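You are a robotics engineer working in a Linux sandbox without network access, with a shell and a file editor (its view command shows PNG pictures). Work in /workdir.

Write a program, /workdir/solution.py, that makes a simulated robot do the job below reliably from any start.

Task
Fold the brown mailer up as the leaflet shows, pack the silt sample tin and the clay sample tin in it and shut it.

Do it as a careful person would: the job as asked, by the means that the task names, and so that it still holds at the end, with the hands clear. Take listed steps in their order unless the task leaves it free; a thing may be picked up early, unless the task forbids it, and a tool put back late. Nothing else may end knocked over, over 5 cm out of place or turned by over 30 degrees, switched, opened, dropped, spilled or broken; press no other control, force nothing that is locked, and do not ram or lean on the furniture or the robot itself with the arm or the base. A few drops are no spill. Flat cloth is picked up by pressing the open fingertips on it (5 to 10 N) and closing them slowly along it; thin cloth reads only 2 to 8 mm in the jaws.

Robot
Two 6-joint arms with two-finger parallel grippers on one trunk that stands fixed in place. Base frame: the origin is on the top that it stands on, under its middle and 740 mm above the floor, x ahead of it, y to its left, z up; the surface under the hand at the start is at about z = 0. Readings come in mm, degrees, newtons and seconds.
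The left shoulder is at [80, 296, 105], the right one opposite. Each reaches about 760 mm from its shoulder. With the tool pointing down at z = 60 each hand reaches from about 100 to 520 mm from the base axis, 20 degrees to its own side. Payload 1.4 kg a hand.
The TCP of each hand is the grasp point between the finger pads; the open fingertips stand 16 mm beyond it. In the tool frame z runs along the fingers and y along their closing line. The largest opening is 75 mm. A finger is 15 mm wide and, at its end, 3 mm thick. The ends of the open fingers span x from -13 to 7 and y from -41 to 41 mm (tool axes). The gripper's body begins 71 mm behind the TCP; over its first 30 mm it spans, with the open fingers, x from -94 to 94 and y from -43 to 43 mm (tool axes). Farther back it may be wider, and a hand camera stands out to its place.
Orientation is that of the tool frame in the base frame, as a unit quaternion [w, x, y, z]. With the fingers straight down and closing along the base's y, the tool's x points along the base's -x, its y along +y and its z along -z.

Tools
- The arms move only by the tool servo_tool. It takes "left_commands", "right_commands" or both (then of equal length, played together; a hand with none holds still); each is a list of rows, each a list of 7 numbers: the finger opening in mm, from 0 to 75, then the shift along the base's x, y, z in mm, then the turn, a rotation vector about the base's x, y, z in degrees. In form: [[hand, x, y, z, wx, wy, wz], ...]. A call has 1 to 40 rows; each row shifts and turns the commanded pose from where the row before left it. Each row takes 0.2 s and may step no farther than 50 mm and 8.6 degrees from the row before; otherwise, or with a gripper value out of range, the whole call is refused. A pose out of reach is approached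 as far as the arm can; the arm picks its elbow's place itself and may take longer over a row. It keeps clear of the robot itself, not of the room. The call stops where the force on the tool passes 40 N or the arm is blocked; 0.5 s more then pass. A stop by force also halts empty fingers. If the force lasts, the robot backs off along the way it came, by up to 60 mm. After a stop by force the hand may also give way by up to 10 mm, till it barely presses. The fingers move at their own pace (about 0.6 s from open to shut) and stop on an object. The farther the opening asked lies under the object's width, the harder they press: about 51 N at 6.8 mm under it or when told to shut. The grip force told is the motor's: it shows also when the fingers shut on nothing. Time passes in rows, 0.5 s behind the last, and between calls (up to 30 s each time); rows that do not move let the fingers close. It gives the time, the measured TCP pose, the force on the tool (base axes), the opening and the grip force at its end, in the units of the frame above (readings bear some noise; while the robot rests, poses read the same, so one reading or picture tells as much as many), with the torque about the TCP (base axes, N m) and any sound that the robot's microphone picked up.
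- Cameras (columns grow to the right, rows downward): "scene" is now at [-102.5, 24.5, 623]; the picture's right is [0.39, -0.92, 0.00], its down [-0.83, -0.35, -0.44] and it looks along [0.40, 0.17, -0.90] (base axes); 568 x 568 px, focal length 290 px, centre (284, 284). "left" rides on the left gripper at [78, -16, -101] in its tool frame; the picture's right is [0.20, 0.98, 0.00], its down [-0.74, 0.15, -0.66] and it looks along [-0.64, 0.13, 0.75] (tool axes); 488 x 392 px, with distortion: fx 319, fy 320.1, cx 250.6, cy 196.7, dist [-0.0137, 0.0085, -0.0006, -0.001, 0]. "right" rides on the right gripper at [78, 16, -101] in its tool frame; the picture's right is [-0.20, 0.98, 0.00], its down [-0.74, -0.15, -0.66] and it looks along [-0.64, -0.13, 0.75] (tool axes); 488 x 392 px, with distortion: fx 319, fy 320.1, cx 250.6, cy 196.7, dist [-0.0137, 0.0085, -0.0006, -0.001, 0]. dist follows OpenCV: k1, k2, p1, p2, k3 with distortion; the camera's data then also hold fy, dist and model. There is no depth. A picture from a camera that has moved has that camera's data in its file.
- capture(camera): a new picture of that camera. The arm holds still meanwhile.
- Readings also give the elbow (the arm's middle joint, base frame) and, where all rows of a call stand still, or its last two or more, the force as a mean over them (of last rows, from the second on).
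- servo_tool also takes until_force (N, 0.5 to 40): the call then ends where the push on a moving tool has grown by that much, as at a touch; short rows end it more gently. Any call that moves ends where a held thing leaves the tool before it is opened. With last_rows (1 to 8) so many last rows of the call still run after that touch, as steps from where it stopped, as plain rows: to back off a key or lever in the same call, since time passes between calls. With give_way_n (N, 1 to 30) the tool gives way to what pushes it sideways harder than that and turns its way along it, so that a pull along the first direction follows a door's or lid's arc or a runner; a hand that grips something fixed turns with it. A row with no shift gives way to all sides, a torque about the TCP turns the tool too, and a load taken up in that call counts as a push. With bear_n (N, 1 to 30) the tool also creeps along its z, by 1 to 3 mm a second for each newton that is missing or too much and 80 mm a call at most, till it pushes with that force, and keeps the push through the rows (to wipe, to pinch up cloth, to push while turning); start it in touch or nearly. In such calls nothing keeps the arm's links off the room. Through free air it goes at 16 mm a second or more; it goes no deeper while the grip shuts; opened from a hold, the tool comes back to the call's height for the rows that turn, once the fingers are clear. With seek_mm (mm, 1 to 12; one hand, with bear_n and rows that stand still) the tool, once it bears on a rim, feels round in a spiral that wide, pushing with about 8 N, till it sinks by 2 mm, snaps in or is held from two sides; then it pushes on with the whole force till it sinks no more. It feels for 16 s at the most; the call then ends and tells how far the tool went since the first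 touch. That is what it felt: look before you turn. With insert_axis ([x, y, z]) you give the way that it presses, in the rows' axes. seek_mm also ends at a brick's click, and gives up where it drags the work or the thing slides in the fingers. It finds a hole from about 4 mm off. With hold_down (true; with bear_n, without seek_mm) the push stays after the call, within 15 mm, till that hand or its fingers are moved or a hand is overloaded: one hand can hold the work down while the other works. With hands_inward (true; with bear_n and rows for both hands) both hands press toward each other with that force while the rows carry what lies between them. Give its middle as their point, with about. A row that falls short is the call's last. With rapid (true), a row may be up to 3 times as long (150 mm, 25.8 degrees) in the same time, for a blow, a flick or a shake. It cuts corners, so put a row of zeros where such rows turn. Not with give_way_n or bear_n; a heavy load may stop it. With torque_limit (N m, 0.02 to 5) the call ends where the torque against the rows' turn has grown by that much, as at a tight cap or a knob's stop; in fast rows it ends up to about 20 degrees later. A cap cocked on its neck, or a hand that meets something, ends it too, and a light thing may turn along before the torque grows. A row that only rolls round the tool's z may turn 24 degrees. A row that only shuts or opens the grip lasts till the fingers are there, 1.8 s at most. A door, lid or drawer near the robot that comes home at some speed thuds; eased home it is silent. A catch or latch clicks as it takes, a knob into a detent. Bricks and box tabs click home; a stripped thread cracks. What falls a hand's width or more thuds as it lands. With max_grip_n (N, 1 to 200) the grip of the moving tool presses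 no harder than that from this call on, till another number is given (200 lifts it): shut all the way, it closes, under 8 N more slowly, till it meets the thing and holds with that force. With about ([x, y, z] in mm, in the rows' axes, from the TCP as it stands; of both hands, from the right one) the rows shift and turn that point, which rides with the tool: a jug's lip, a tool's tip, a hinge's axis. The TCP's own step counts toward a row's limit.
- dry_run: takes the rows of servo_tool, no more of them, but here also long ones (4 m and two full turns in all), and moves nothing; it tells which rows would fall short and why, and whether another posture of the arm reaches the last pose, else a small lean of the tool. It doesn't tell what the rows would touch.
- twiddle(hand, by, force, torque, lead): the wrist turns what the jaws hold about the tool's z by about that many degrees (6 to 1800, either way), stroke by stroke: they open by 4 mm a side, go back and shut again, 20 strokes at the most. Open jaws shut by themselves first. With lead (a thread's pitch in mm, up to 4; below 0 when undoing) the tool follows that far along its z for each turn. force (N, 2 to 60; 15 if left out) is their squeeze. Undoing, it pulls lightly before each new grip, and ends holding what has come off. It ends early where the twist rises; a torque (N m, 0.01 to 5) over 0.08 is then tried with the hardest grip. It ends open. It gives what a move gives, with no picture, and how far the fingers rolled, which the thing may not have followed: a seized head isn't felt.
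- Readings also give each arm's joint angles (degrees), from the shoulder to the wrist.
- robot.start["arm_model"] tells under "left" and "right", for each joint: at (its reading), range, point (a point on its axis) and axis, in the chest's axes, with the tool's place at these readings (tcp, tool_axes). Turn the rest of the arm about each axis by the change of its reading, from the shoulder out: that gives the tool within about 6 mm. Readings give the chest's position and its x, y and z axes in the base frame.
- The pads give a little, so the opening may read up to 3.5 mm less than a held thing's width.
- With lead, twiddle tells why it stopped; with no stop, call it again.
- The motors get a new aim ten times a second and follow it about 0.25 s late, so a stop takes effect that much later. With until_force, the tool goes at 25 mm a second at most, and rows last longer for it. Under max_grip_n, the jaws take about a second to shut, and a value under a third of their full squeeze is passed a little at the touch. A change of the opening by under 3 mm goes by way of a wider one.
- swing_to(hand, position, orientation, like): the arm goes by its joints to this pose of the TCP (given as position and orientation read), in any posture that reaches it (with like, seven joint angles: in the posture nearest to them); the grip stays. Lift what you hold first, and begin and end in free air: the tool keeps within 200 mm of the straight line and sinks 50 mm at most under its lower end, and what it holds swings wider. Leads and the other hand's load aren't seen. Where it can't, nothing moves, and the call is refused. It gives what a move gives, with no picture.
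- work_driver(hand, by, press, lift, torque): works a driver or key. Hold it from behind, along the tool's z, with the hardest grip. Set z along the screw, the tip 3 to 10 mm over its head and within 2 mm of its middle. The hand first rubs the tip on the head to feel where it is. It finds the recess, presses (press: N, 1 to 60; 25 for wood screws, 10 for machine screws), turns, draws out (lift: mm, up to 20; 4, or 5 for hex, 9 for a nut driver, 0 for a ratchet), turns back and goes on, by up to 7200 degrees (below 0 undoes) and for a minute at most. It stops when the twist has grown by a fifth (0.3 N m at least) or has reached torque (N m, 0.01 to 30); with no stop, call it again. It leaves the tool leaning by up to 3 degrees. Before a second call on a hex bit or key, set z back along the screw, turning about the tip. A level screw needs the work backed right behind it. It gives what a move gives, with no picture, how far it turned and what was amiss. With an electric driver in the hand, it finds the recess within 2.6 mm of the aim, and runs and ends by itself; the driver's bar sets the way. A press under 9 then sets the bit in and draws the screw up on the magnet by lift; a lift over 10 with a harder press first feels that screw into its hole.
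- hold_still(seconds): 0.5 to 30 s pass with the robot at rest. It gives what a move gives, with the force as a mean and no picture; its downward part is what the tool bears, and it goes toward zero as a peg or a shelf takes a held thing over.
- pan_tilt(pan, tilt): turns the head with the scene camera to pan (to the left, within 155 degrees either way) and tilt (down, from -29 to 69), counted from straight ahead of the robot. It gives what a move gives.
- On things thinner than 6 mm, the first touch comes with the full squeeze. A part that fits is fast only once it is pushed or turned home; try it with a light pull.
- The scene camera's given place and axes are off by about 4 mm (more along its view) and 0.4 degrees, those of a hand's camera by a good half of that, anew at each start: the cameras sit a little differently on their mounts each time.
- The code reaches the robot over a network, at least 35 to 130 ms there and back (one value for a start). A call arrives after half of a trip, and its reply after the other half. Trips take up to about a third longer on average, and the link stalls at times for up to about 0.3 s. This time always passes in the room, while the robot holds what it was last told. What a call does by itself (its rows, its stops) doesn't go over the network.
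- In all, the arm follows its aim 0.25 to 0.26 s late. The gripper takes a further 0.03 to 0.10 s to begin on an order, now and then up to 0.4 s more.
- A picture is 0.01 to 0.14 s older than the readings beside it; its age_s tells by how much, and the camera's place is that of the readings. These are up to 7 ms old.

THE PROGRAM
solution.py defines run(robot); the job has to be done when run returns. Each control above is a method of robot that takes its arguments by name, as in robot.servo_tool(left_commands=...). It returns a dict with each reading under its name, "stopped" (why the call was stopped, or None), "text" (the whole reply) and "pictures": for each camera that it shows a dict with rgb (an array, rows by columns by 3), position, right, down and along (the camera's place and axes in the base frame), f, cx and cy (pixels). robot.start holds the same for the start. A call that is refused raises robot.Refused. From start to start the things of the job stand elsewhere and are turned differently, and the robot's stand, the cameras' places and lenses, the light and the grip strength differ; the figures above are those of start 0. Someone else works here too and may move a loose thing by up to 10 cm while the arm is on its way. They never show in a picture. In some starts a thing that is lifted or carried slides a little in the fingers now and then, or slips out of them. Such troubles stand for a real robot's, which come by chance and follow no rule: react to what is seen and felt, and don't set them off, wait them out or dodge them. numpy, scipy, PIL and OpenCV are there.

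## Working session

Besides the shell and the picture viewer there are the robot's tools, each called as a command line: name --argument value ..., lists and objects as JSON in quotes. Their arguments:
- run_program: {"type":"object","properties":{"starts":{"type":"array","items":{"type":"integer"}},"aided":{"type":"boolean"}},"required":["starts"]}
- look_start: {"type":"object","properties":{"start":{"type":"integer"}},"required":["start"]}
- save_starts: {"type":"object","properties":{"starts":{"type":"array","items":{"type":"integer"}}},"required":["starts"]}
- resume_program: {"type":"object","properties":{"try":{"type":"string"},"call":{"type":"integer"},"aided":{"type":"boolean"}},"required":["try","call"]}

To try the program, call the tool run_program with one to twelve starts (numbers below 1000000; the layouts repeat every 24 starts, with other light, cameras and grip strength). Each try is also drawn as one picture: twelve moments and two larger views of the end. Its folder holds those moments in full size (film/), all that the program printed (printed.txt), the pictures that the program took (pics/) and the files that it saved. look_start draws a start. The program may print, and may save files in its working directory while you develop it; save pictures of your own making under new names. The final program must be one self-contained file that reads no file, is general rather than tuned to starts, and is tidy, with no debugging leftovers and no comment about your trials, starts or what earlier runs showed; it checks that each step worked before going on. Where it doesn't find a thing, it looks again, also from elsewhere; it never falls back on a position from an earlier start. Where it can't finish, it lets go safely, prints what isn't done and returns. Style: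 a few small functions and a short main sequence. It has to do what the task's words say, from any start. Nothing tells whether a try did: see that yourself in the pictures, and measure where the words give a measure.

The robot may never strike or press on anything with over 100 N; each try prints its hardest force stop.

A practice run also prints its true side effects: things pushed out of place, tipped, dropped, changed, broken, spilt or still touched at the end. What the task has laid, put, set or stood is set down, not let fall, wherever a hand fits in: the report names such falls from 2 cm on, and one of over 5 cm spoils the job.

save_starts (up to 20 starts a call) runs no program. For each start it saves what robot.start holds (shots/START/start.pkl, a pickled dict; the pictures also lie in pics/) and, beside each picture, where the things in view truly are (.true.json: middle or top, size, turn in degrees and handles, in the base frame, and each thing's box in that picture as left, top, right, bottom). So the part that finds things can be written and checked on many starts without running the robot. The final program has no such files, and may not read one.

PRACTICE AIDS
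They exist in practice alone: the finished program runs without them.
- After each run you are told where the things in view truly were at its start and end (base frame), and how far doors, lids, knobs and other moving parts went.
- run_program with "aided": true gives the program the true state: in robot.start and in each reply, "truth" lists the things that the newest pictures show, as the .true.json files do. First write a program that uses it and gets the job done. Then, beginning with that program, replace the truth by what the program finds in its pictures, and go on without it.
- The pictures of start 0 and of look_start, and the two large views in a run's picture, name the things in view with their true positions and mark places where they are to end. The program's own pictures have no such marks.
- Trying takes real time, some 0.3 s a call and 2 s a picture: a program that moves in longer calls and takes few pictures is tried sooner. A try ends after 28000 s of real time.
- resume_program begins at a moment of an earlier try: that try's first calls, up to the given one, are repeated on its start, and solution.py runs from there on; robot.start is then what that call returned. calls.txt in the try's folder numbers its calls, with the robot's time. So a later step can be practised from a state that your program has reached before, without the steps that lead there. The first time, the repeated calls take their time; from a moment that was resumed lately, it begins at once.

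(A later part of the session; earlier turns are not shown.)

resume_program --try "031_start18" --call 20 --aided true

```text
start 18: the program ran to its end; ended at 131 s after 64 calls; force stops 0; side effects: none; picture: runs/034_start18/film.png
truly, at the start (base frame, mm): brown mailer middle [149.0, 2.0, 2.0], turned -61.0 degrees; silt sample tin middle [273.0, 283.0, 12.0], turned -64.0 degrees; brown mailer inside top [152.0, 4.0, 3.0], turned -61.0 degrees; clay sample tin middle [274.0, -199.0, 12.0], turned -17.0 degrees; brown mailer tuck flap middle [357.0, 117.0, 2.0], turned to -0.0 degrees (shut 90.0, open 0.0); brown mailer left lid wing middle [244.0, 165.0, 2.0], turned to 0.0 degrees (shut 90.0, open 0.0); brown mailer right inner wall middle [234.0, -153.0, 2.0], turned to 0.0 degrees (shut 90.0, open 0.0); brown mailer lid middle [290.0, 80.0, 2.0], turned to -0.0 degrees (shut 90.0, open 0.0); brown mailer right wall top middle [220.0, -126.0, 2.0], turned to 0.0 degrees (shut 90.0, open 0.0); mailer leaflet middle [522.0, 22.0, 133.0], turned -93.0 degrees; brown mailer right back ear middle [271.0, -54.0, 2.0], turned to 0.0 degrees (shut 90.0, open 0.0); brown mailer right outer wall middle [205.0, -99.0, 2.0], turned to -0.0 degrees (shut 90.0, open 0.0); brown mailer left back ear middle [167.0, 136.0, 2.0], turned to 0.0 degrees (shut 90.0, open 0.0); brown mailer right lid wing middle [338.0, -5.0, 2.0], turned to 0.0 degrees (shut 90.0, open 0.0); brown mailer back wall middle [220.0, 42.0, 2.0], turned to -0.0 degrees (shut 90.0, open 0.0); brown mailer right front ear middle [131.0, -131.0, 2.0], turned to -0.0 degrees (shut 90.0, open 0.0)
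truly, at the end (base frame, mm): brown mailer middle [105.0, 9.0, 2.0], turned -81.0 degrees; silt sample tin middle [273.0, 283.0, 12.0], turned -64.0 degrees; brown mailer inside top [109.0, 10.0, 3.0], turned -81.0 degrees; clay sample tin middle [274.0, -199.0, 12.0], turned -17.0 degrees; brown mailer lid middle [265.0, 33.0, 2.0], turned to 0.0 degrees (shut 90.0, open 0.0); brown mailer left lid wing middle [251.0, 128.0, 9.0], turned to 21.8 degrees (shut 90.0, open 0.0); brown mailer right lid wing middle [280.0, -61.0, 8.0], turned to 20.1 degrees (shut 90.0, open 0.0); brown mailer back wall middle [186.0, 21.0, 2.0], turned to -0.0 degrees (shut 90.0, open 0.0); brown mailer tuck flap middle [340.0, 45.0, 7.0], turned to 13.9 degrees (shut 90.0, open 0.0); brown mailer left back ear middle [168.0, 128.0, 2.0], turned to 0.1 degrees (shut 90.0, open 0.0); brown mailer right back ear middle [201.0, -86.0, 2.0], turned to 0.1 degrees (shut 90.0, open 0.0); brown mailer left wall top middle [83.0, 154.0, 2.0], turned to -0.0 degrees (shut 90.0, open 0.0); brown mailer left outer wall middle [88.0, 124.0, 2.0], turned to 0.1 degrees (shut 90.0, open 0.0); brown mailer left inner wall middle [79.0, 184.0, 2.0], turned to -0.0 degrees (shut 90.0, open 0.0); brown mailer right outer wall middle [123.0, -106.0, 2.0], turned to 0.0 degrees (shut 90.0, open 0.0); brown mailer right wall top middle [128.0, -136.0, 2.0], turned to -0.0 degrees (shut 90.0, open 0.0)
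truly, parts that move: brown mailer tuck flap turns from 90 (shut) to 0 (open) degrees: -0 at the start, -0 to 38.5 on the way, 13.9 at the end; brown mailer left lid wing turns from 90 (shut) to 0 (open) degrees: 0 at the start, 0 to 50.3 on the way, 21.8 at the end; brown mailer right inner wall turns from 90 (shut) to 0 (open) degrees: 0 at the start, 0 to 0 on the way, 0 at the end; brown mailer lid turns from 90 (shut) to 0 (open) degrees: -0 at the start, -0 to 0.1 on the way, 0 at the end; brown mailer right wall top turns from 90 (shut) to 0 (open) degrees: 0 at the start, 0 to 0 on the way, -0 at the end; brown mailer right back ear turns from 90 (shut) to 0 (open) degrees: 0 at the start, 0 to 0.1 on the way, 0.1 at the end; brown mailer right outer wall turns from 90 (shut) to 0 (open) degrees: -0 at the start, -0 to 0.1 on the way, 0 at the end; brown mailer left back ear turns from 90 (shut) to 0 (open) degrees: 0 at the start, 0 to 0.1 on the way, 0.1 at the end
21  l [ -1.6 144.8   0.1] F [  1.5   5.1 -24.2]  tf=0 @98,5,2 -81 t0
23 land 0.5 r [ 10.2 269.5   0.1] F [-0.5  0.6 -6.6]  tf=0 @98,5,2 -81 t0
tuck flap 17 0 [  8.6 257.7  -0.2]
 8: 1.6 rad 44.8 tan 0.2 Fr 17.2 Ft 5.2
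 14: 5.0 rad 44.5 tan 0.7 Fr 17.1 Ft 7.2
 20: 11.3 rad 44.5 tan 0.9 Fr 16.3 Ft 7.4
 25: 13.9 rad 44.4 tan 1.3 Fr 15.7 Ft 9.1
 30: 17.7 rad 44.4 tan 1.5 Fr 14.5 Ft 10.0
 35: 21.6 rad 44.8 tan 1.8 Fr 14.3 Ft 9.9
 40: 25.6 rad 44.8 tan 2.1 Fr 13.5 Ft 10.5
 45: 29.7 rad 44.9 tan 2.5 Fr 13.3 Ft 10.4
 50: 34.0 rad 45.2 tan 2.4 Fr 12.3 Ft 10.7
 55: 38.5 rad 45.5 tan 2.7 Fr 12.0 Ft 9.7
42 land 2.3 l [ -6.3 167.9   2. ] F [ 2.   2.2 -6.6]  tf=14 @100,3,2 -81 t0
45 pin l [ -8.6 166.2  -3.1] F [  4.7   0.8 -20.1]  tf=14 @100,3,2 -81 t0
47 land 1.3 r [126.9 165.5   0.7] F [ 0.9 -0.3 -9.8]  tf=14 @100,3,2 -81 t0
right lid wing 10 0.35 [121.5 164.3   1.7]
 8: 6.1 rad 44.1 tan -0.7 Fr 8.7 Ft 4.1
 14: 12.3 rad 43.9 tan -0.6 Fr 9.2 Ft 3.9
 20: 16.7 rad 43.7 tan -0.6 Fr 8.3 Ft 6.3
 25: 22.4 rad 43.7 tan -0.3 Fr 8.1 Ft 5.1
 30: 26.4 rad 43.6 tan -0.2 Fr 8.1 Ft 5.4
 35: 32.3 rad 43.7 tan -0.1 Fr 8.1 Ft 4.5
 40: 37.7 rad 43.2 tan 0.2 Fr 8.3 Ft 4.2
 45: 41.7 rad 43.4 tan 0.4 Fr 7.9 Ft 4.4
 50: 45.9 rad 43.3 tan 0.4 Fr 8.2 Ft 5.1
 55: 45.9 rad 43.4 tan 0.7 Fr 4.7 Ft 7.2
66 land 3.9 r [  8.1 168.7   3. ] F [ -5.7   6.4 -12.9]  tf=14 @105,9,2 -81 t0
67 pin r [  9.8 167.   -0.6] F [ -6.3   1.2 -20.1]  tf=14 @105,9,2 -81 t0
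69 land 0.0 l [-128.6  167.3   -0.6] F [  0.6  -2.1 -11.1]  tf=14 @105,9,2 -81 t0
left lid wing 10 0 [-119.   166.9    0.3]
 8: 7.5 rad 41.6 tan -0.6 Fr 9.4 Ft 2.1
 14: 11.2 rad 41.6 tan -0.5 Fr 8.4 Ft 6.9
 20: 17.3 rad 41.7 tan 0.2 Fr 8.6 Ft 4.9
 25: 21.9 rad 41.5 tan 0.3 Fr 8.1 Ft 6.0
 30: 27.9 rad 41.7 tan 0.7 Fr 9.0 Ft 3.7
 35: 31.6 rad 41.6 tan 0.8 Fr 7.4 Ft 6.2
 40: 35.7 rad 41.8 tan 1.1 Fr 7.3 Ft 6.0
 45: 39.8 rad 41.9 tan 1.2 Fr 6.0 Ft 6.7
 50: 45.0 rad 42.2 tan 1.2 Fr 6.4 Ft 5.9
 55: 50.3 rad 42.5 tan 1.3 Fr 8.0 Ft 4.3
```

```bash
cd /workdir; ls; ls dev runs; cat solution.py; wc -l dev/*.py
```

```text
dev
pics
runs
shots
solution.py
start0
dev:
__pycache__
cal.py
cam.py
card.py
coll.pkl
coll.py
design.py
errfit.py
exp.py
flat.py
kin.py
lib.py
mock.py
mont.py
th18.pkl
topmap.py

runs:
003_start18
004_start18
005_start18
005_start42
006_start18
007_start18
008_start18
009_start18
010_start18
011_start1
012_start18
013_start18
014_start18
015_start18
016_start18
017_start18
018_start18
019_start18
020_start18
021_start18
022_start18
023_start18
024_start18
025_start18
026_start18
027_start18
028_start18
029_start18
030_start18
031_start18
032_start18
033_start18
034_start18
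import sys; sys.path.insert(0,'/workdir/dev')
from design import *
def trial(x,h,name,c,az,L,roll,side,N,k):
    b=x.b; c=np.array([*c,0.]); d=D(az); rad=lambda t:d*np.cos(np.radians(t))+Z*np.sin(np.radians(t)); R=lambda t:rot(d,side)@aim(az,1-k*t,roll)
    z=land(x,{h:((c+d*(L+8))[:2],R(0))})[h]; x.path(h,[(c+d*(L+2.5)+Z*(z-2.5),R(0),0,-N*d)],2); t0=x.tip(h); print(name,N,k,t0)
    for t in (8,14,20,25,30,35,40,45,50,55):
        x.path(h,[(c+rad(t)*(L+2)+Z*(z-.5),R(t),0,-N*rad(t)+3*rad(t+90))],2)
        if mock(x): continue
        a=b.truth[name]['now']; p=x.tip(h)-c-Z*(t0[2]+1.5); F=x.spring(h); print(f' {t}: {a:.1f} rad {p@rad(a):.1f} tan {p@rad(a+90):.1f} Fr {-F@rad(a):.1f} Ft {F@rad(a+90):.1f}')
        if t>10 and a<t/3: break
    x.path(h,[(x.tip(h)+d*8,R(t))]); x.path(h,[(c+d*(L+10)+Z*50,R(0))],20)
def main(b):
    x=Ex(b); x.only=['tf']; h='right'
    pin=W([0,145,3],aim(-135,25,-90)); x.path('left',[(x.tip('left')*[1,1,0]+Z*2.7,pin.R,0,[3,8,-29])]); x.show('left')
    trial(x,h,'tuck flap',(10,213.6),90,48.4,-90,10,17,0); up(x,['left']); b.snap('scene'); x.sync()
    pin=W([-10,165,3],aim(-150,25,-90)); ws=flip('rlw',(77,168),0,43,-90)
    reach(x,{'right':ws[0],'left':hi(pin)}); do_pin(x,'left',pin,22,(5,2,0)); x.sync(); trial(x,h,'right lid wing',(77,168),0,43,-90,0,10,.35); up(x,['left']); b.snap('scene'); x.sync()
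    pin=W([10,165,3],aim(-30,25,90)); ws=flip('llw',(-77,168),180,43,90)
    reach(x,{'left':ws[0],'right':hi(pin)}); do_pin(x,'right',pin,22,(-5,2,0)); x.sync(); trial(x,'left','left lid wing',(-77,168),180,43,90,0,10,0); up(x,['right']); b.snap('scene'); x.sync()
run=runner(main,('031_start18',20))
   28 dev/cal.py
   31 dev/cam.py
   42 dev/card.py
   54 dev/coll.py
  104 dev/design.py
   33 dev/errfit.py
  171 dev/exp.py
   52 dev/flat.py
   43 dev/kin.py
   89 dev/lib.py
   41 dev/mock.py
   21 dev/mont.py
   15 dev/topmap.py
  724 total
```

```bash
cd /workdir; cat dev/design.py dev/exp.py dev/lib.py
```

```text
from exp import *
import coll,card,itertools
class W:
    """waypoint of one hand: tip place, tool axes, opening, force; A: panel angles then; skip: panels it is meant to touch"""
    def __init__(s,p,R,g=0,F=None,A=None,skip=(),step=6): s.p=np.array(p,float); s.R=R; s.g=g; s.F=F; s.A=A or {}; s.skip=skip; s.step=step
    def t(s): return (s.p,s.R,s.g,s.F)
def place(h,w,pos):
    Rm=rot(Z,pos[2] if len(pos)>2 else -90); R=Rm@w.R; return ik(h,np.array([*pos[:2],0])+Rm@w.p-R@TIP,R)
def margins(pos,ways,A0,leaf=395):
    """ways {h:[W]}; the shorter list stays at its last"""
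    n=max(map(len,ways.values())); M={}; A=dict(A0)
    def put(k,v,i,*e):
        if v<M.get(k,(999,))[0]: M[k]=(round(float(v)),i,*e)
    for i in range(n):
        ws={h:w[min(i,len(w)-1)] for h,w in ways.items()}; Q={}
        for w in ws.values(): A.update(w.A)
        for h,w in ws.items():
            q,m=place(h,w,pos); Q[h]=q; put('j'+h[0],m,i,int(np.minimum(q-LO,HI-q).argmin()))
            for k,(d,at) in card.clear(h,w.p-w.R@TIP,w.R,round(w.g),A,w.skip).items(): put('c'+h[0],d,i,k,at)
            C=coll.spheres(h,q,coll.S0[:,1:]); put('leaf',((leaf+.364*C[:,2]-C[:,0])*.94-coll.S0[:,4]+999*(C[:,2]>300)).min(),i)
            up=(coll.LK>=2)&(coll.LK<6); Rm=rot(Z,pos[2] if len(pos)>2 else -90); D=card.sdf((C[up]-[*pos[:2],0])@Rm,A); D['table']=C[up,2]
            for k,d in D.items(): put('arm',(d-coll.S0[up,4]).min(),i,h,k)
        for k,v in coll.gaps(Q).items(): put('s'+k[0],v,i)
    return M
def score(M): return min(v[0]*{'j':1.5,'c':2}.get(k[0],1) for k,v in M.items())
def brief(M,lim=25): return ' '.join(f'{k}={v}' for k,v in M.items() if v[0]<lim).replace(', ',',')
def scan(f,top=4,**P):
    R=[]
    for v in itertools.product(*P.values()):
        kw=dict(zip(P,v)); M=f(**kw); R.append((score(M),kw,M))
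    for s,kw,M in sorted(R,key=lambda r:-r[0])[:top]: print(s,kw,brief(M))
def D(a): return np.array([np.cos(np.radians(a)),np.sin(np.radians(a)),0])
def flip(name,c,az,L,roll,side=0,end=25,N=11):
    c=np.array([*c,0.]); d=D(az); rad=lambda t:d*np.cos(np.radians(t))+Z*np.sin(np.radians(t)); R=lambda t:rot(d,side)@aim(az,1+(end-1)*min(t,120)/120,roll); k=(name,)
    w=[W(c+d*(L+8)+Z*45,R(0)),W(c+d*(L+8),R(0)),W(c+d*(L+2.5)-Z*2.5,R(0),0,-N*d,skip=k,step=2)]
    w+=[W(c+rad(t)*(L+2)-Z*.5,R(t),0,-N*f*rad(t)+3*rad(t+90),{name:t},k,3) for t,f in((8,1),(20,1),(35,.85),(50,.6))]
    w+=[W(c+Z*1.5+rad(t)*L*r+rad(t-90)*4,R(t),0,f*rad(t+90)-n*rad(t),{name:t},k,4) for t,r,f,n in((72,.8,3,2),(95,.68,4,0),(120,.68,4,0),(140,.68,7,0))]
    return w+[W(c+Z*1.5+rad(t)*L*r+rad(t-90)*4,R(120),A={name:t},skip=k,step=10) for t,r in((120,.7),(95,.85))]+[W(c+d*10+Z*(L+18),R(60),A={name:80},step=20)]
COF=np.array([0,51.5,0])
def run_way(x,h,ws,dz=0,split=True,**kw):
    b=x.b; rows=[]
    for w in ws:
        new=b.line(h,[x.cmd(h,w.p+[0,0,dz],w.R,w.g,w.F)],w.step); keep=b.cmd[h],b.grip[h]
        if split: b.play({h:new},**kw); x.show(h,' '.join(f'{k}:{v}' for k,v in w.A.items()))
        else: rows+=[(keep,new)]; b.cmd[h]=new[-1][:2]; b.grip[h]=w.g
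    if rows: b.cmd[h],b.grip[h]=rows[0][0]; b.play({h:sum((r[1] for r in rows),[])},**kw); x.show(h)
def reach(x,ws):
    for h in ws: x.b.mem['bias'+h]=0
    x.b.play({h:x.b.jline(h,*x.cmd(h,w.p,w.R,w.g)) for h,w in ws.items()})
def up(x,hs=H,z=45):
    x.b.play({h:x.b.line(h,[(x.b.pose(h)[0]+[0,0,5],x.b.pose(h)[1]),(x.b.pose(h)[0]+[0,0,z],)]) for h in hs})
def push(x,h,e,n,dist,lean=18,deep=4):
    e=np.array([*e,0.]); n=D(n); r=e-COF; w=np.cross(r,n)[2]/123**2; v=n+w*np.cross(Z,r); w/=np.linalg.norm(v); v=unit(v)
    P=[e-n*3]; K=int(dist/10)+1
    for k in range(K): P.append(P[-1]+rot(Z,np.degrees(w*dist*(k+.5)/K))@v*dist/K)
    m=unit(P[-1]-P[0]); az=np.degrees(np.arctan2(m[1],m[0])); S=e-n*12; a=np.degrees(w*dist)
    R=choose2(x,{h:[(abs(da)*.2,(da,roll),[(p,ray(az+da,lean,roll)) for p in (S,P[-1],S+Z*45,P[-1]+Z*45)]) for da in (0,-30,30) for roll in range(0,360,30)]})[h][0][1]
    reach(x,{h:W(S+Z*45,R)}); z=land(x,{h:(S[:2],R)})[h]
    x.path(h,[(p+Z*(z-deep*min(1,k/2)-1),R,0,m*3-Z*2) for k,p in enumerate(P)],5); x.show(h); print('  wanted',P[-1])
    o=x.o+x.R@(P[-1]-rot(Z,a)@P[0]); goal=[*o[:2],rv(x.R)[2]+a]; up(x,[h]); x.b.snap('scene'); print('  expected',np.array(goal)); x.sync(goal); x.b.angles()
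def slide(x,h,p,to,N=10,lean=15):
    p=np.array([*p,3.]); d=x.R.T@(np.array([*to,0])-x.o); m=unit(d); az=np.degrees(np.arctan2(m[1],m[0]))
    R=choose2(x,{h:[(abs(da)*.2,(da,roll),[(w,ray(az+da,lean,roll)) for w in (p,p+d,p+Z*45,p+d+Z*45)]) for da in (0,-30,30) for roll in range(0,360,30)]})[h][0][1]
    reach(x,{h:W(p+Z*45,R)}); z=land(x,{h:(p[:2],R)},3)[h]; p[2]=z; F=-Z*N+m*(N*.5+2)
    x.path(h,[(p,R,0,F),(p+d,R,0,F)],6); x.show(h); print('  wanted',p+d)
    up(x,[h]); x.b.snap('scene'); x.sync([*to,rv(x.R)[2]]); x.b.angles()
def do_flip(x,h,ws,hold=8,split=True):
    z=land(x,{h:(ws[1].p[:2],ws[1].R)})[h]; run_way(x,h,ws[2:-3],z,split); x.b.call('hold_still',seconds=hold); x.show(h,'held'); run_way(x,h,ws[-3:],z,False)
def do_pin(x,h,w,N=16,F=None):
    z=land(x,{h:(w.p[:2],w.R)},3)[h]; x.path(h,[([*w.p[:2],z],w.R,0,N*(w.R[:,2] if F is None else np.array(F,float)))]); x.show(h,'pin')
def hi(w,z=45): return W(w.p+Z*z,w.R,w.g)
READY=np.array([20,-28,112,70,90,0.])
def angles_now(x):
    if not hasattr(x,'A'): x.A={}
    if not mock(x):
        for n,t in x.b.truth.items():
            if 'now' in t: x.A[''.join(w[0] for w in n.split())]=t['now']
    return x.A
def transit_margin(x,h,Q,g):
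    o=H[1-H.index(h)]; qo=ik(o,*x.b.cmd[o])[0]; A=angles_now(x); m=[]; w=[]
    for a,c in zip(Q,Q[1:]):
        for t in np.linspace(0,1,int(np.abs(c-a).max()/7)+2):
            q=a+(c-a)*t; G=coll.gaps({h:q,o:qo}); p,R=true_tool(h,*fk(h,q),x.th[h]); cl=card.clear(h,x.R.T@(p-x.o),x.R.T@R,round(g),A,tipfree=-1); cl['table']=(cl['table'][0]-22,)
            C=coll.spheres(h,q,coll.S0[:,1:]); m.append([G[h],G['both'],min(v[0] for v in cl.values())+5,((395+.364*C[:,2]-C[:,0])*.94-coll.S0[:,4]+999*(C[:,2]>300)+999*(np.abs(C[:,1])>280)).min()])
    m=np.array(m); return (m-np.minimum(12,np.minimum(m[0],m[-1])-1)).min(0)
def reach(x,ws):
    for h,w in ws.items():
        x.b.mem['bias'+h]=0; q0=ik(h,*x.b.cmd[h])[0]; q1=ik(h,*x.cmd(h,w.p,w.R,w.g)[:2])[0] if isinstance(w,W) else np.array(w,float); g=w.g if isinstance(w,W) else x.b.grip[h]; best=None
        back=lambda q,k:np.r_[q[0],q[1:4]+k*(READY[1:4]-q[1:4]),q[4:]]; mid=lambda q:np.r_[READY[:4],q[4:]]
        for i,V in enumerate(([],[back((q0+q1)/2,.5)],[back(q0,.6),back(q1,.6)],[back(q0,1),back(q1,1)],[back(q0,1),mid(q0),mid(q1),back(q1,1)],[mid(q0),mid(q1)])):
            Q=[q0,*V,q1]; m=transit_margin(x,h,Q,g)
            if best is None or m.min()>best[0].min(): best=(m,Q,i)
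            if m.min()>=0: break
        if best[0].min()<0: print('  MOCK transit',h,x.b.n+1,best[0],best[2])
        rows=[]; keep=x.b.cmd[h]
        for q in best[1][1:]: rows+=x.b.jline(h,*fk(h,q),g); x.b.cmd[h]=rows[-1][:2]
        x.b.cmd[h]=keep; x.b.play({h:rows})
def do_pin(x,h,w,N=20,F=(0,0,0)):
    z=land(x,{h:(w.p[:2],w.R)},3)[h]; p=x.tip(h); p[2]=z; F=np.array(F,float)-N*Z
    for k in range(3):
        x.path(h,[(p,w.R,0,F)]); f=-x.spring(h)[2]
        if f>N-3 or mock(x): break
        p=x.tip(h); p[2]=z=z-(N-f)/3
    x.show(h,'pin')
from cal import *
TIP=np.array([1.,0,14.2])
KP=np.array([250,330,330,17,17,9.])
class Ex:
    """fingertip poses in the mailer's frame"""
    def __init__(s,b,th='th18'):
        s.b=b; s.th=pickle.load(open(f'/workdir/dev/{th}.pkl','rb')); s.sync()
    def sync(s,expect=None):
        if expect and 'Mock' in type(s.b.robot).__name__: s.b.truth['brown mailer']=dict(centre=expect[:2],yaw=expect[2])
        T=s.b.truth; m=T['brown mailer']; s.o=np.array([*m['centre'][:2],0.]); s.R=rot(Z,m['yaw'])
    def cmd(s,h,p,R,g=0,F=None):
        R=s.R@R; a,A=read_for(h,s.o+s.R@np.array(p,float)-R@TIP,R,s.th[h]); a=a+s.b.mem.get('bias'+h,0)
        q,m=ik(h,a,A)
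        if m<0: raise RuntimeError(f'unreachable {h} {p} {q}')
        if F is not None:
            P,Ax,_,_=frames(h,q); t=a+A@TIP; a,A=fk(h,q+np.degrees((np.cross(t-P,s.R@np.array(F,float))*Ax).sum(1)/1000/KP))
        return a,A,g
    def tip(s,h):
        p,R=true_tool(h,*s.b.pose(h),s.th[h]); return s.R.T@(p+R@TIP-s.o)
    def to(s,h,p,R,g=0,settle=True):
        s.b.mem['bias'+h]=0; s.b.jgo(h,*s.cmd(h,p,R,g))
        if settle:
            e=s.R@(np.array(p)-s.tip(h))
            if 0.8<np.linalg.norm(e)<8: s.b.mem['bias'+h]=e; s.b.go(h,[s.cmd(h,p,R,g)])
    def path(s,h,way,step=10,**kw): return s.b.go(h,[s.cmd(h,*w) for w in way],step,**kw)
    def both(s,ways,step=10,**kw): return s.b.play({h:s.b.line(h,[s.cmd(h,*w) for w in way],step) for h,way in ways.items()},**kw)
    def show(s,h,tag=''):
        print(s.b.n,tag,h[0],s.tip(h),'F',s.spring(h),end=''); s.b.angles(only=s.only)
    only=None
    def spring(s,h):
        p,R=s.b.pose(h); q=ik(h,p,R)[0]; P,A,_,_=frames(h,q); J=np.cross(A,p+R@TIP-P)/1000; d=np.radians(ik(h,*s.b.cmd[h])[0]-q)
        return s.R.T@np.linalg.lstsq(J/KP[:,None],d)[0]
def ori(cam_az,lean=0,side=0):
    """camera side towards azimuth; lean: tip turned towards the camera side; side: roll about the tool's x"""
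    return rot(Z,cam_az+180)@DOWN@rot(Y,lean)@rot(X,side)
def touch(x,h,p,R,g=0,F=4,z0=9):
    """lower in 1.5 mm steps until the force has grown by F"""
    p=np.array(p,float); p[2]=z0; x.to(h,p+[0,0,6],R,g); x.path(h,[(p,R,g)]); f0=x.b.force(h)[2]
    for k in range(14):
        p[2]-=1.5; x.path(h,[(p,R,g)]); f=x.b.force(h)[2]-f0
        if f>F-1.5: break
    x.show(h,'touch'); return p

def aim(az,lean,roll):
    """wrist towards azimuth az, leaning from the vertical; roll 0: camera under, 90: camera at azimuth az+90"""
    return rot(Z,az)@rot(Y,lean)@rot(Z,roll+180)@DOWN
def floor(x,h,p,R,g=0,z0=6):
    """finds the height at which the tip touches"""
    p=np.array([p[0],p[1],z0],float); x.to(h,p+[0,0,8],R,g); x.path(h,[(p,R,g)]); ax=R[:,2]/-R[2,2]
    for k in range(10):
        p=p+ax*1.5; x.path(h,[(p,R,g)]); f=x.spring(h)@R[:,2]
        if f>4: break
    z=x.tip(h)[2]+.06*f; x.show(h,f'floor {z:.1f}'); x.path(h,[(p-ax*4,R,g)]); return z
def settle(x,h,p,R,g=0,n=3,tol=.5,F=None):
    for k in range(n):
        x.path(h,[(p,R,g,F)],3); e=np.array(p)-x.tip(h)
        if abs(e[2])<tol and np.linalg.norm(e)<2.5*tol: break
        x.b.mem['bias'+h]=x.b.mem['bias'+h]+x.R@e*.8
def pin(x,h,p,R,N=14,z=3,via=35):
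    p=np.array([p[0],p[1],z],float); ax=R[:,2]
    x.to(h,p+[0,0,via],R); x.path(h,[(p+[0,0,5],R)]); d=0
    for k in range(4):
        x.path(h,[(p+ax*d,R,0,ax*N*.5)],4); f=x.spring(h)@ax
        if f>N-2 or 'Mock' in str(x.b.robot): break
        d+=min(4,(N-f)/2.2)
    x.show(h,'pin')
def chain(o,t,ov):
    """point on the outer face of the inner wall"""
    d=lambda a:np.array([np.cos(np.radians(a)),0,np.sin(np.radians(a))])
    return np.array([88.3,0,1.5])+55*d(o)+7*d(o+t/2)+(52-ov)*d(o+t)+1.5*d(o+t-90)
def mock(x): return 'Mock' in type(x.b.robot).__name__
def land(x,pts,z=0,deep=4.5,g=0):
    """pts {h:(uv,R)}: lowers the tips from 6 mm over the surface; returns the height at which each touches"""
    x.both({h:[([*p,z+6],R,g)] for h,(p,R) in pts.items()},15)
    for h,(p,R) in pts.items(): x.b.mem['bias'+h]=x.b.mem['bias'+h]+x.R@(np.array([*p,z+6])-x.tip(h))*[.7,.7,0]
    for d in (deep,deep+3):
        x.both({h:[(np.array([*p,z])+R[:,2]*d,R,g)] for h,(p,R) in pts.items()},3)
        if all(x.spring(h)@R[:,2]>4.5 for h,(p,R) in pts.items()): break
    out={h:z if mock(x) else x.tip(h)[2]+.06*(x.spring(h)@R[:,2])*-R[2,2] for h,(p,R) in pts.items()}
    for h in pts: x.show(h,f'land {out[h]:.1f}')
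    return out
def hover(x,pts,z=50):
    for h in pts: x.b.mem['bias'+h]=0
    x.b.play({h:x.b.jline(h,*x.cmd(h,[*p,z],R,0)) for h,(p,R) in pts.items()})
def drag(x,goal,pts,N=5):
    hover(x,pts); zs=land(x,pts,3); F=[0,0,-N]
    Rg=x.R.T@rot(Z,goal[2]); og=x.R.T@(np.array([*goal[:2],0])-x.o); S={h:x.tip(h) for h in pts}
    G={h:og+Rg@[*S[h][:2],zs[h]] for h in pts}; C=dict(G); a=rv(Rg)[2]
    x.both({h:[(og*t+rot(Z,a*t)@[*S[h][:2],zs[h]],pts[h][1],0,F) for t in np.linspace(0,1,6)] for h in pts},step=6)
    for k in range(2):
        for h in pts: x.show(h); e=G[h]-x.tip(h); e[2]=0; C[h]=C[h]+e*.9*(not mock(x))
        x.both({h:[(C[h],pts[h][1],0,F)] for h in pts},step=4)
    x.both({h:[(G[h],pts[h][1]),(G[h]+[0,0,4],pts[h][1]),(G[h]+[0,0,50],pts[h][1])] for h in pts}); x.b.snap('scene'); x.sync(goal); x.b.angles()
def pin2(x,h,p,R,N=14,z=3):
    zz=land(x,{h:(p,R)},z)[h]; x.path(h,[([*p,zz],R,0,R[:,2]*N)]); x.show(h,'pin')
def choose(x,paths,leans=(0,12),fixed=None):
    """paths {h:[points in mailer frame]} -> {h:R} with the widest margins"""
    import coll
    C={}
    for h,P in paths.items():
        C[h]=[]
        for lean in leans:
            for az in (range(0,360,45) if lean else [0]):
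                for roll in range(0,360,30):
                    R=aim(az,lean,roll); Q=[ik(h,*read_for(h,x.o+x.R@np.array(p,float)-x.R@R@TIP,x.R@R,x.th[h])) for p in P]; m=min(a[1] for a in Q)
                    if m<4: continue
                    g=min(coll.gaps({h:q})[h] for q,_ in Q)
                    if g>6: C[h].append((min(g,m*3,25)-lean*.5,(az,lean,roll),np.array([coll.spheres(h,q,coll.SF) for q,_ in Q])))
    r=coll.SF[:,3]; best=(-99,)
    if len(C)==1:
        (h,c),=C.items(); a=max(c,key=lambda a:a[0]); print(a[:2]); return {h:aim(*a[1])}
    for a in sorted(C['left'],key=lambda a:-a[0]):
        for b in sorted(C['right'],key=lambda a:-a[0]):
            if min(a[0],b[0])<=best[0]: break
            s=min(a[0],b[0],(np.linalg.norm(a[2][:,:,None]-b[2][:,None],axis=3)-r[:,None]-r).min())
            if s>best[0]: best=(s,a[1],b[1])
    print('choose',best); return {'left':aim(*best[1]),'right':aim(*best[2])}
def drag2(x,goal,pts,N=5):
    Rg=x.R.T@rot(Z,goal[2]); og=x.R.T@(np.array([*goal[:2],0])-x.o)
    O=choose(x,{h:[[*p,3],og+Rg@[*p,3]] for h,p in pts.items()}); drag(x,goal,{h:(p,O[h]) for h,p in pts.items()},N)
def ray(az,lean,roll):
    """like aim, but the lean is that of the line from the wrist to the tip"""
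    return aim(az,lean,roll)@rot(Y,-14)
def choose2(x,cands):
    """cands {h:[(cost,tag,[(p,R)..])]} -> best pair"""
    import coll
    C={}
    for h,L in cands.items():
        C[h]=[]
        for cost,tag,way in L:
            Q=[ik(h,*read_for(h,x.o+x.R@np.array(p,float)-x.R@R@TIP,x.R@R,x.th[h])) for p,R in way]; m=min(a[1] for a in Q)
            if m<4: continue
            g=min(coll.gaps({h:q})[h] for q,_ in Q)
            if g>6: C[h].append((min(g,m*3,25)-cost,tag,np.array([coll.spheres(h,q,coll.SF) for q,_ in Q]),way))
    r=coll.SF[:,3]; best=(-99,)
    if len(C)==1:
        (h,c),=C.items(); a=max(c,key=lambda a:a[0]); print(a[:2]); return {h:a[3]}
    for a in sorted(C['left'],key=lambda a:-a[0]):
        for b in sorted(C['right'],key=lambda a:-a[0]):
            if min(a[0],b[0])<=best[0]: break
            s=min(a[0],b[0],(np.linalg.norm(a[2][:,:,None]-b[2][:,None],axis=3)-r[:,None]-r).min())
            if s>best[0]: best=(s,a,b)
    print('choose',best[0],best[1][1],best[2][1]); return {'left':best[1][3],'right':best[2][3]}
def drag3(x,goal,pts,deep=7,lean=22):
    Rg=x.R.T@rot(Z,goal[2]); og=x.R.T@(np.array([*goal[:2],0])-x.o); G={h:og+Rg@[*p,3] for h,p in pts.items()}; a=rv(Rg)[2]
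    m={h:unit(G[h]-[*p,3]) for h,p in pts.items()}; az={h:np.degrees(np.arctan2(v[1],v[0])) for h,v in m.items()}
    W=choose2(x,{h:[(abs(da)*.2,(da,roll),[(w,ray(az[h]+da,lean,roll)) for w in ([*p,0],G[h],[*p,30],G[h]+[0,0,30])]) for da in (0,-30,30) for roll in range(0,360,30)] for h,p in pts.items()})
    O={h:W[h][0][1] for h in pts}; hover(x,{h:(p,O[h]) for h,p in pts.items()},30)
    x.both({h:[([*p,10],O[h]),([*p,3-deep],O[h])] for h,p in pts.items()},8)
    for h in pts: x.show(h)
    x.both({h:[(og*t+rot(Z,a*t)@[*p,3-deep]+m[h]*min(1,t*5)*8,O[h]) for t in np.linspace(0,1,6)] for h,p in pts.items()},step=6)
    for h in pts: x.show(h); print(G[h])
    x.both({h:[(G[h]+[0,0,4],O[h]),(G[h]+[0,0,30],O[h])] for h in pts}); x.b.snap('scene'); x.sync(goal); x.b.angles()
def drag4(x,goal,pts,N=8,lean=10,step=5,ahead=20):
    Rg=x.R.T@rot(Z,goal[2]); og=x.R.T@(np.array([*goal[:2],0])-x.o); G={h:og+Rg@[*p,3] for h,p in pts.items()}; a=rv(Rg)[2]
    m={h:unit(G[h]-[*p,3]) for h,p in pts.items()}; az={h:np.degrees(np.arctan2(v[1],v[0])) for h,v in m.items()}
    W=choose2(x,{h:[(abs(da)*.2,(da,roll),[(w,ray(az[h]+da,lean,roll)) for w in ([*p,0],G[h],[*p,45],G[h]+[0,0,45])]) for da in (0,-30,30) for roll in range(0,360,30)] for h,p in pts.items()})
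    O={h:W[h][0][1] for h in pts}
    x.b.play({h:x.b.jline(h,*x.cmd(h,[*p,45],O[h],0)) for h,p in pts.items()})
    x.both({h:[([*p,7],O[h])] for h,p in pts.items()},12); t0=x.b.r['clock']
    x.b.play({h:[(*x.b.cmd[h],0)]*8 for h in pts},bear_n=N); print(x.b.r['clock']-t0)
    for h in pts: x.show(h); print(x.b.force(h))
    S={h:x.tip(h) for h in pts}
    x.both({h:[(og*t+rot(Z,a*t)@[*p,7]+m[h]*min(1,t*5)*ahead,O[h]) for t in np.linspace(0,1,6)] for h,p in pts.items()},step=step,bear_n=N); print(x.b.r['clock']-t0)
    E={h:x.o+x.R@x.tip(h) for h in pts}
    for h in pts: x.show(h); print(G[h],x.b.force(h))
    x.b.snap('scene'); x.sync(goal)
    for h in pts: print('slip',h,x.R.T@(E[h]-x.o)-S[h])
    x.b.play({h:[(*x.b.cmd[h],0)] for h in pts})
    x.b.play({h:x.b.line(h,[(x.b.cmd[h][0]+[0,0,45],)]) for h in pts}); x.b.snap('scene'); x.sync(goal); x.b.angles()
    for h in pts: print('cmd off',x.b.pose(h)[0]-x.b.cmd[h][0])
import pickle, os, sys, time
from kin import *
np.set_printoptions(precision=1,suppress=True,linewidth=200)
H=('left','right')
def rv(R): return Rot.from_matrix(R).as_rotvec(degrees=True)
def Rv(v): return Rot.from_rotvec(v,degrees=True).as_matrix()
CAMR={}
for h,s in SIDE.items():
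    al=unit([-0.643,0.133*s,0.754]); ri=unit([0.202*s,0.979,0]); ri=unit(ri-al*(ri@al))
    CAMR[h]=np.column_stack([ri,np.cross(al,ri),al])
def look(h,eye,target,up=Z):
    """tool pose for camera at eye, looking at target; picture's down ~ up"""
    al=unit(np.array(target,float)-eye); dn=unit(np.array(up,float)-al*(al@up)); C=np.column_stack([np.cross(dn,al),dn,al])
    R=C@CAMR[h].T
    return np.array(eye,float)-R@CAMP[h],R
class Bot:
    def __init__(s,robot,resume=None):
        s.robot=robot; s.r=robot.start; s.log=[]; s.n=0; s.truth={}
        s.cmd={h:s.pose(h) for h in H}; s.grip={h:75. for h in H}; s.mem={}
        if resume:
            st=pickle.load(open(f'/workdir/runs/{resume[0]}/log.pkl','rb'))
            e=[e for e in st if e['n']==resume[1]][-1]
            s.cmd=e['cmd']; s.grip=e['grip']; s.n=e['n']; s.mem=e['mem']; s.truth=e['known']
        s.keep('start',robot.start)
    def keep(s,name,r):
        if 'clock' in r: s.r=r
        for t in r.get('truth',{}).get('things',[]) if isinstance(r.get('truth'),dict) else r.get('truth',[]): s.truth[t['name'].replace('brown mailer ','')]=t
        e={k:v for k,v in r.items() if k not in('pictures',)}
        e['cams']={c:{a:b for a,b in p.items() if a!='rgb'} for c,p in r.get('pictures',{}).items()}
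        e.update(n=s.n,name=name,cmd=dict(s.cmd),grip=dict(s.grip),mem=dict(s.mem),known=dict(s.truth),state={k:v for k,v in s.r.items() if k[:4] in('left','righ')}); s.log.append(e)
    def save(s): pickle.dump(s.log,open('log.pkl','wb'))
    def call(s,name,**kw):
        r=getattr(s.robot,name)(**kw); s.n+=1; s.keep(name,r); return r
    def pose(s,h): return np.array(s.r[h+'_position'],float),q2R(s.r[h+'_orientation'])
    def q(s,h): return six(s.r[h+'_joint angles'])
    def force(s,h): return np.array(s.r[h+'_wrist_force'])
    def snap(s,c): return s.call('capture',camera=c)['pictures'][c]
    def play(s,paths,**kw):
        """paths: {hand:[(p,R,grip)]}, one row each"""
        n=max(len(v) for v in paths.values())
        for i in range(0,n,40):
            rows={}
            for h,v in paths.items():
                rows[h+'_commands']=out=[]
                for k in range(i,min(n,i+40)):
                    p,R,g=v[min(k,len(v)-1)]; p0,R0=s.cmd[h]
                    out.append([float(g),*map(float,p-p0),*map(float,rv(R@R0.T))]); s.cmd[h]=(np.array(p,float),R); s.grip[h]=g
            r=s.call('servo_tool',**rows,**kw)
            odd=[l for l in r['text'].split('\n') if not l.startswith(('left_','right_','clock','chest','head','left joints allow','right joints allow','stops so far'))]
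            if odd or r['stopped']: print('   !',s.n,r['stopped'],odd)
            if r['stopped'] or any('short' in l for l in odd):
                for h in paths: s.cmd[h]=s.pose(h)
                s.log[-1]['cmd']=dict(s.cmd)
                if not kw.get('until_force'): raise RuntimeError('blocked')
                return False
        return True
    def line(s,h,way,step=25,turn=7):
        out=[]; p0,R0=s.cmd[h]; g0=s.grip[h]
        for w in way:
            p=np.array(w[0],float); R=w[1] if len(w)>1 and w[1] is not None else R0; g=w[2] if len(w)>2 else g0
            v=rv(R@R0.T); n=max(1,int(np.ceil(max(np.linalg.norm(p-p0)/step,np.linalg.norm(v)/turn))))
            out+=[(p0+(p-p0)*k/n,Rv(v*k/n)@R0,g) for k in range(1,n+1)]; p0,R0,g0=p,R,g
        return out
    def go(s,h,way,step=25,turn=7,**kw): return s.play({h:s.line(h,way,step,turn)},**kw)
    def jline(s,h,p,R,g=None,step=35,turn=7.5):
        q0=ik(h,*s.cmd[h])[0]; q1,m=ik(h,p,R); g=s.grip[h] if g is None else g
        if m<0: print('   unreachable',h,p,q1,m)
        n=1
        while True:
            P=[fk(h,q0+(q1-q0)*k/n) for k in range(n+1)]
            if all(np.linalg.norm(a[0]-b[0])<step and np.linalg.norm(rv(a[1]@b[1].T))<turn for a,b in zip(P,P[1:])): break
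            n+=1
        return [(a[0],a[1],g) for a in P[1:]]
    def jgo(s,h,p,R,g=None): return s.play({h:s.jline(h,np.array(p,float),R,g)})
    def show(s,h,tag=''):
        p,R=s.pose(h); print(f'{s.n} {tag} {h[0]} p',p,'err',p-s.cmd[h][0],rv(R@s.cmd[h][1].T),'F',s.force(h),'gap',s.r[h+'_finger_gap'])
    def angles(s,r=None,only=None):
        t=(r or s.log[-1]).get('truth',[]); t=t.get('things',[]) if isinstance(t,dict) else t
        ab=lambda n:''.join(w[0] for w in n.split()[2:])
        print(' ',' '.join(f"{ab(x['name'])}={x['now']:.0f}" for x in sorted(t,key=lambda x:x['name']) if 'now' in x and (ab(x['name']) in only if only else abs(x['now'])>.5)),*[f"@{x['centre'][0]:.0f},{x['centre'][1]:.0f},{x['centre'][2]:.0f} {x['yaw']:.0f} t{x['tilt']}" for x in t if x['name']=='brown mailer'])
def runner(f,resume=None):
    def run(robot):
        b=Bot(robot,resume)
        try: f(b)
        except RuntimeError as e: print('MOCK FAIL',e,[l.lineno for l in __import__('traceback').extract_tb(e.__traceback__)])
        finally:
            b.save()
    return run
DOWN=np.diag([-1.,1,-1])
```

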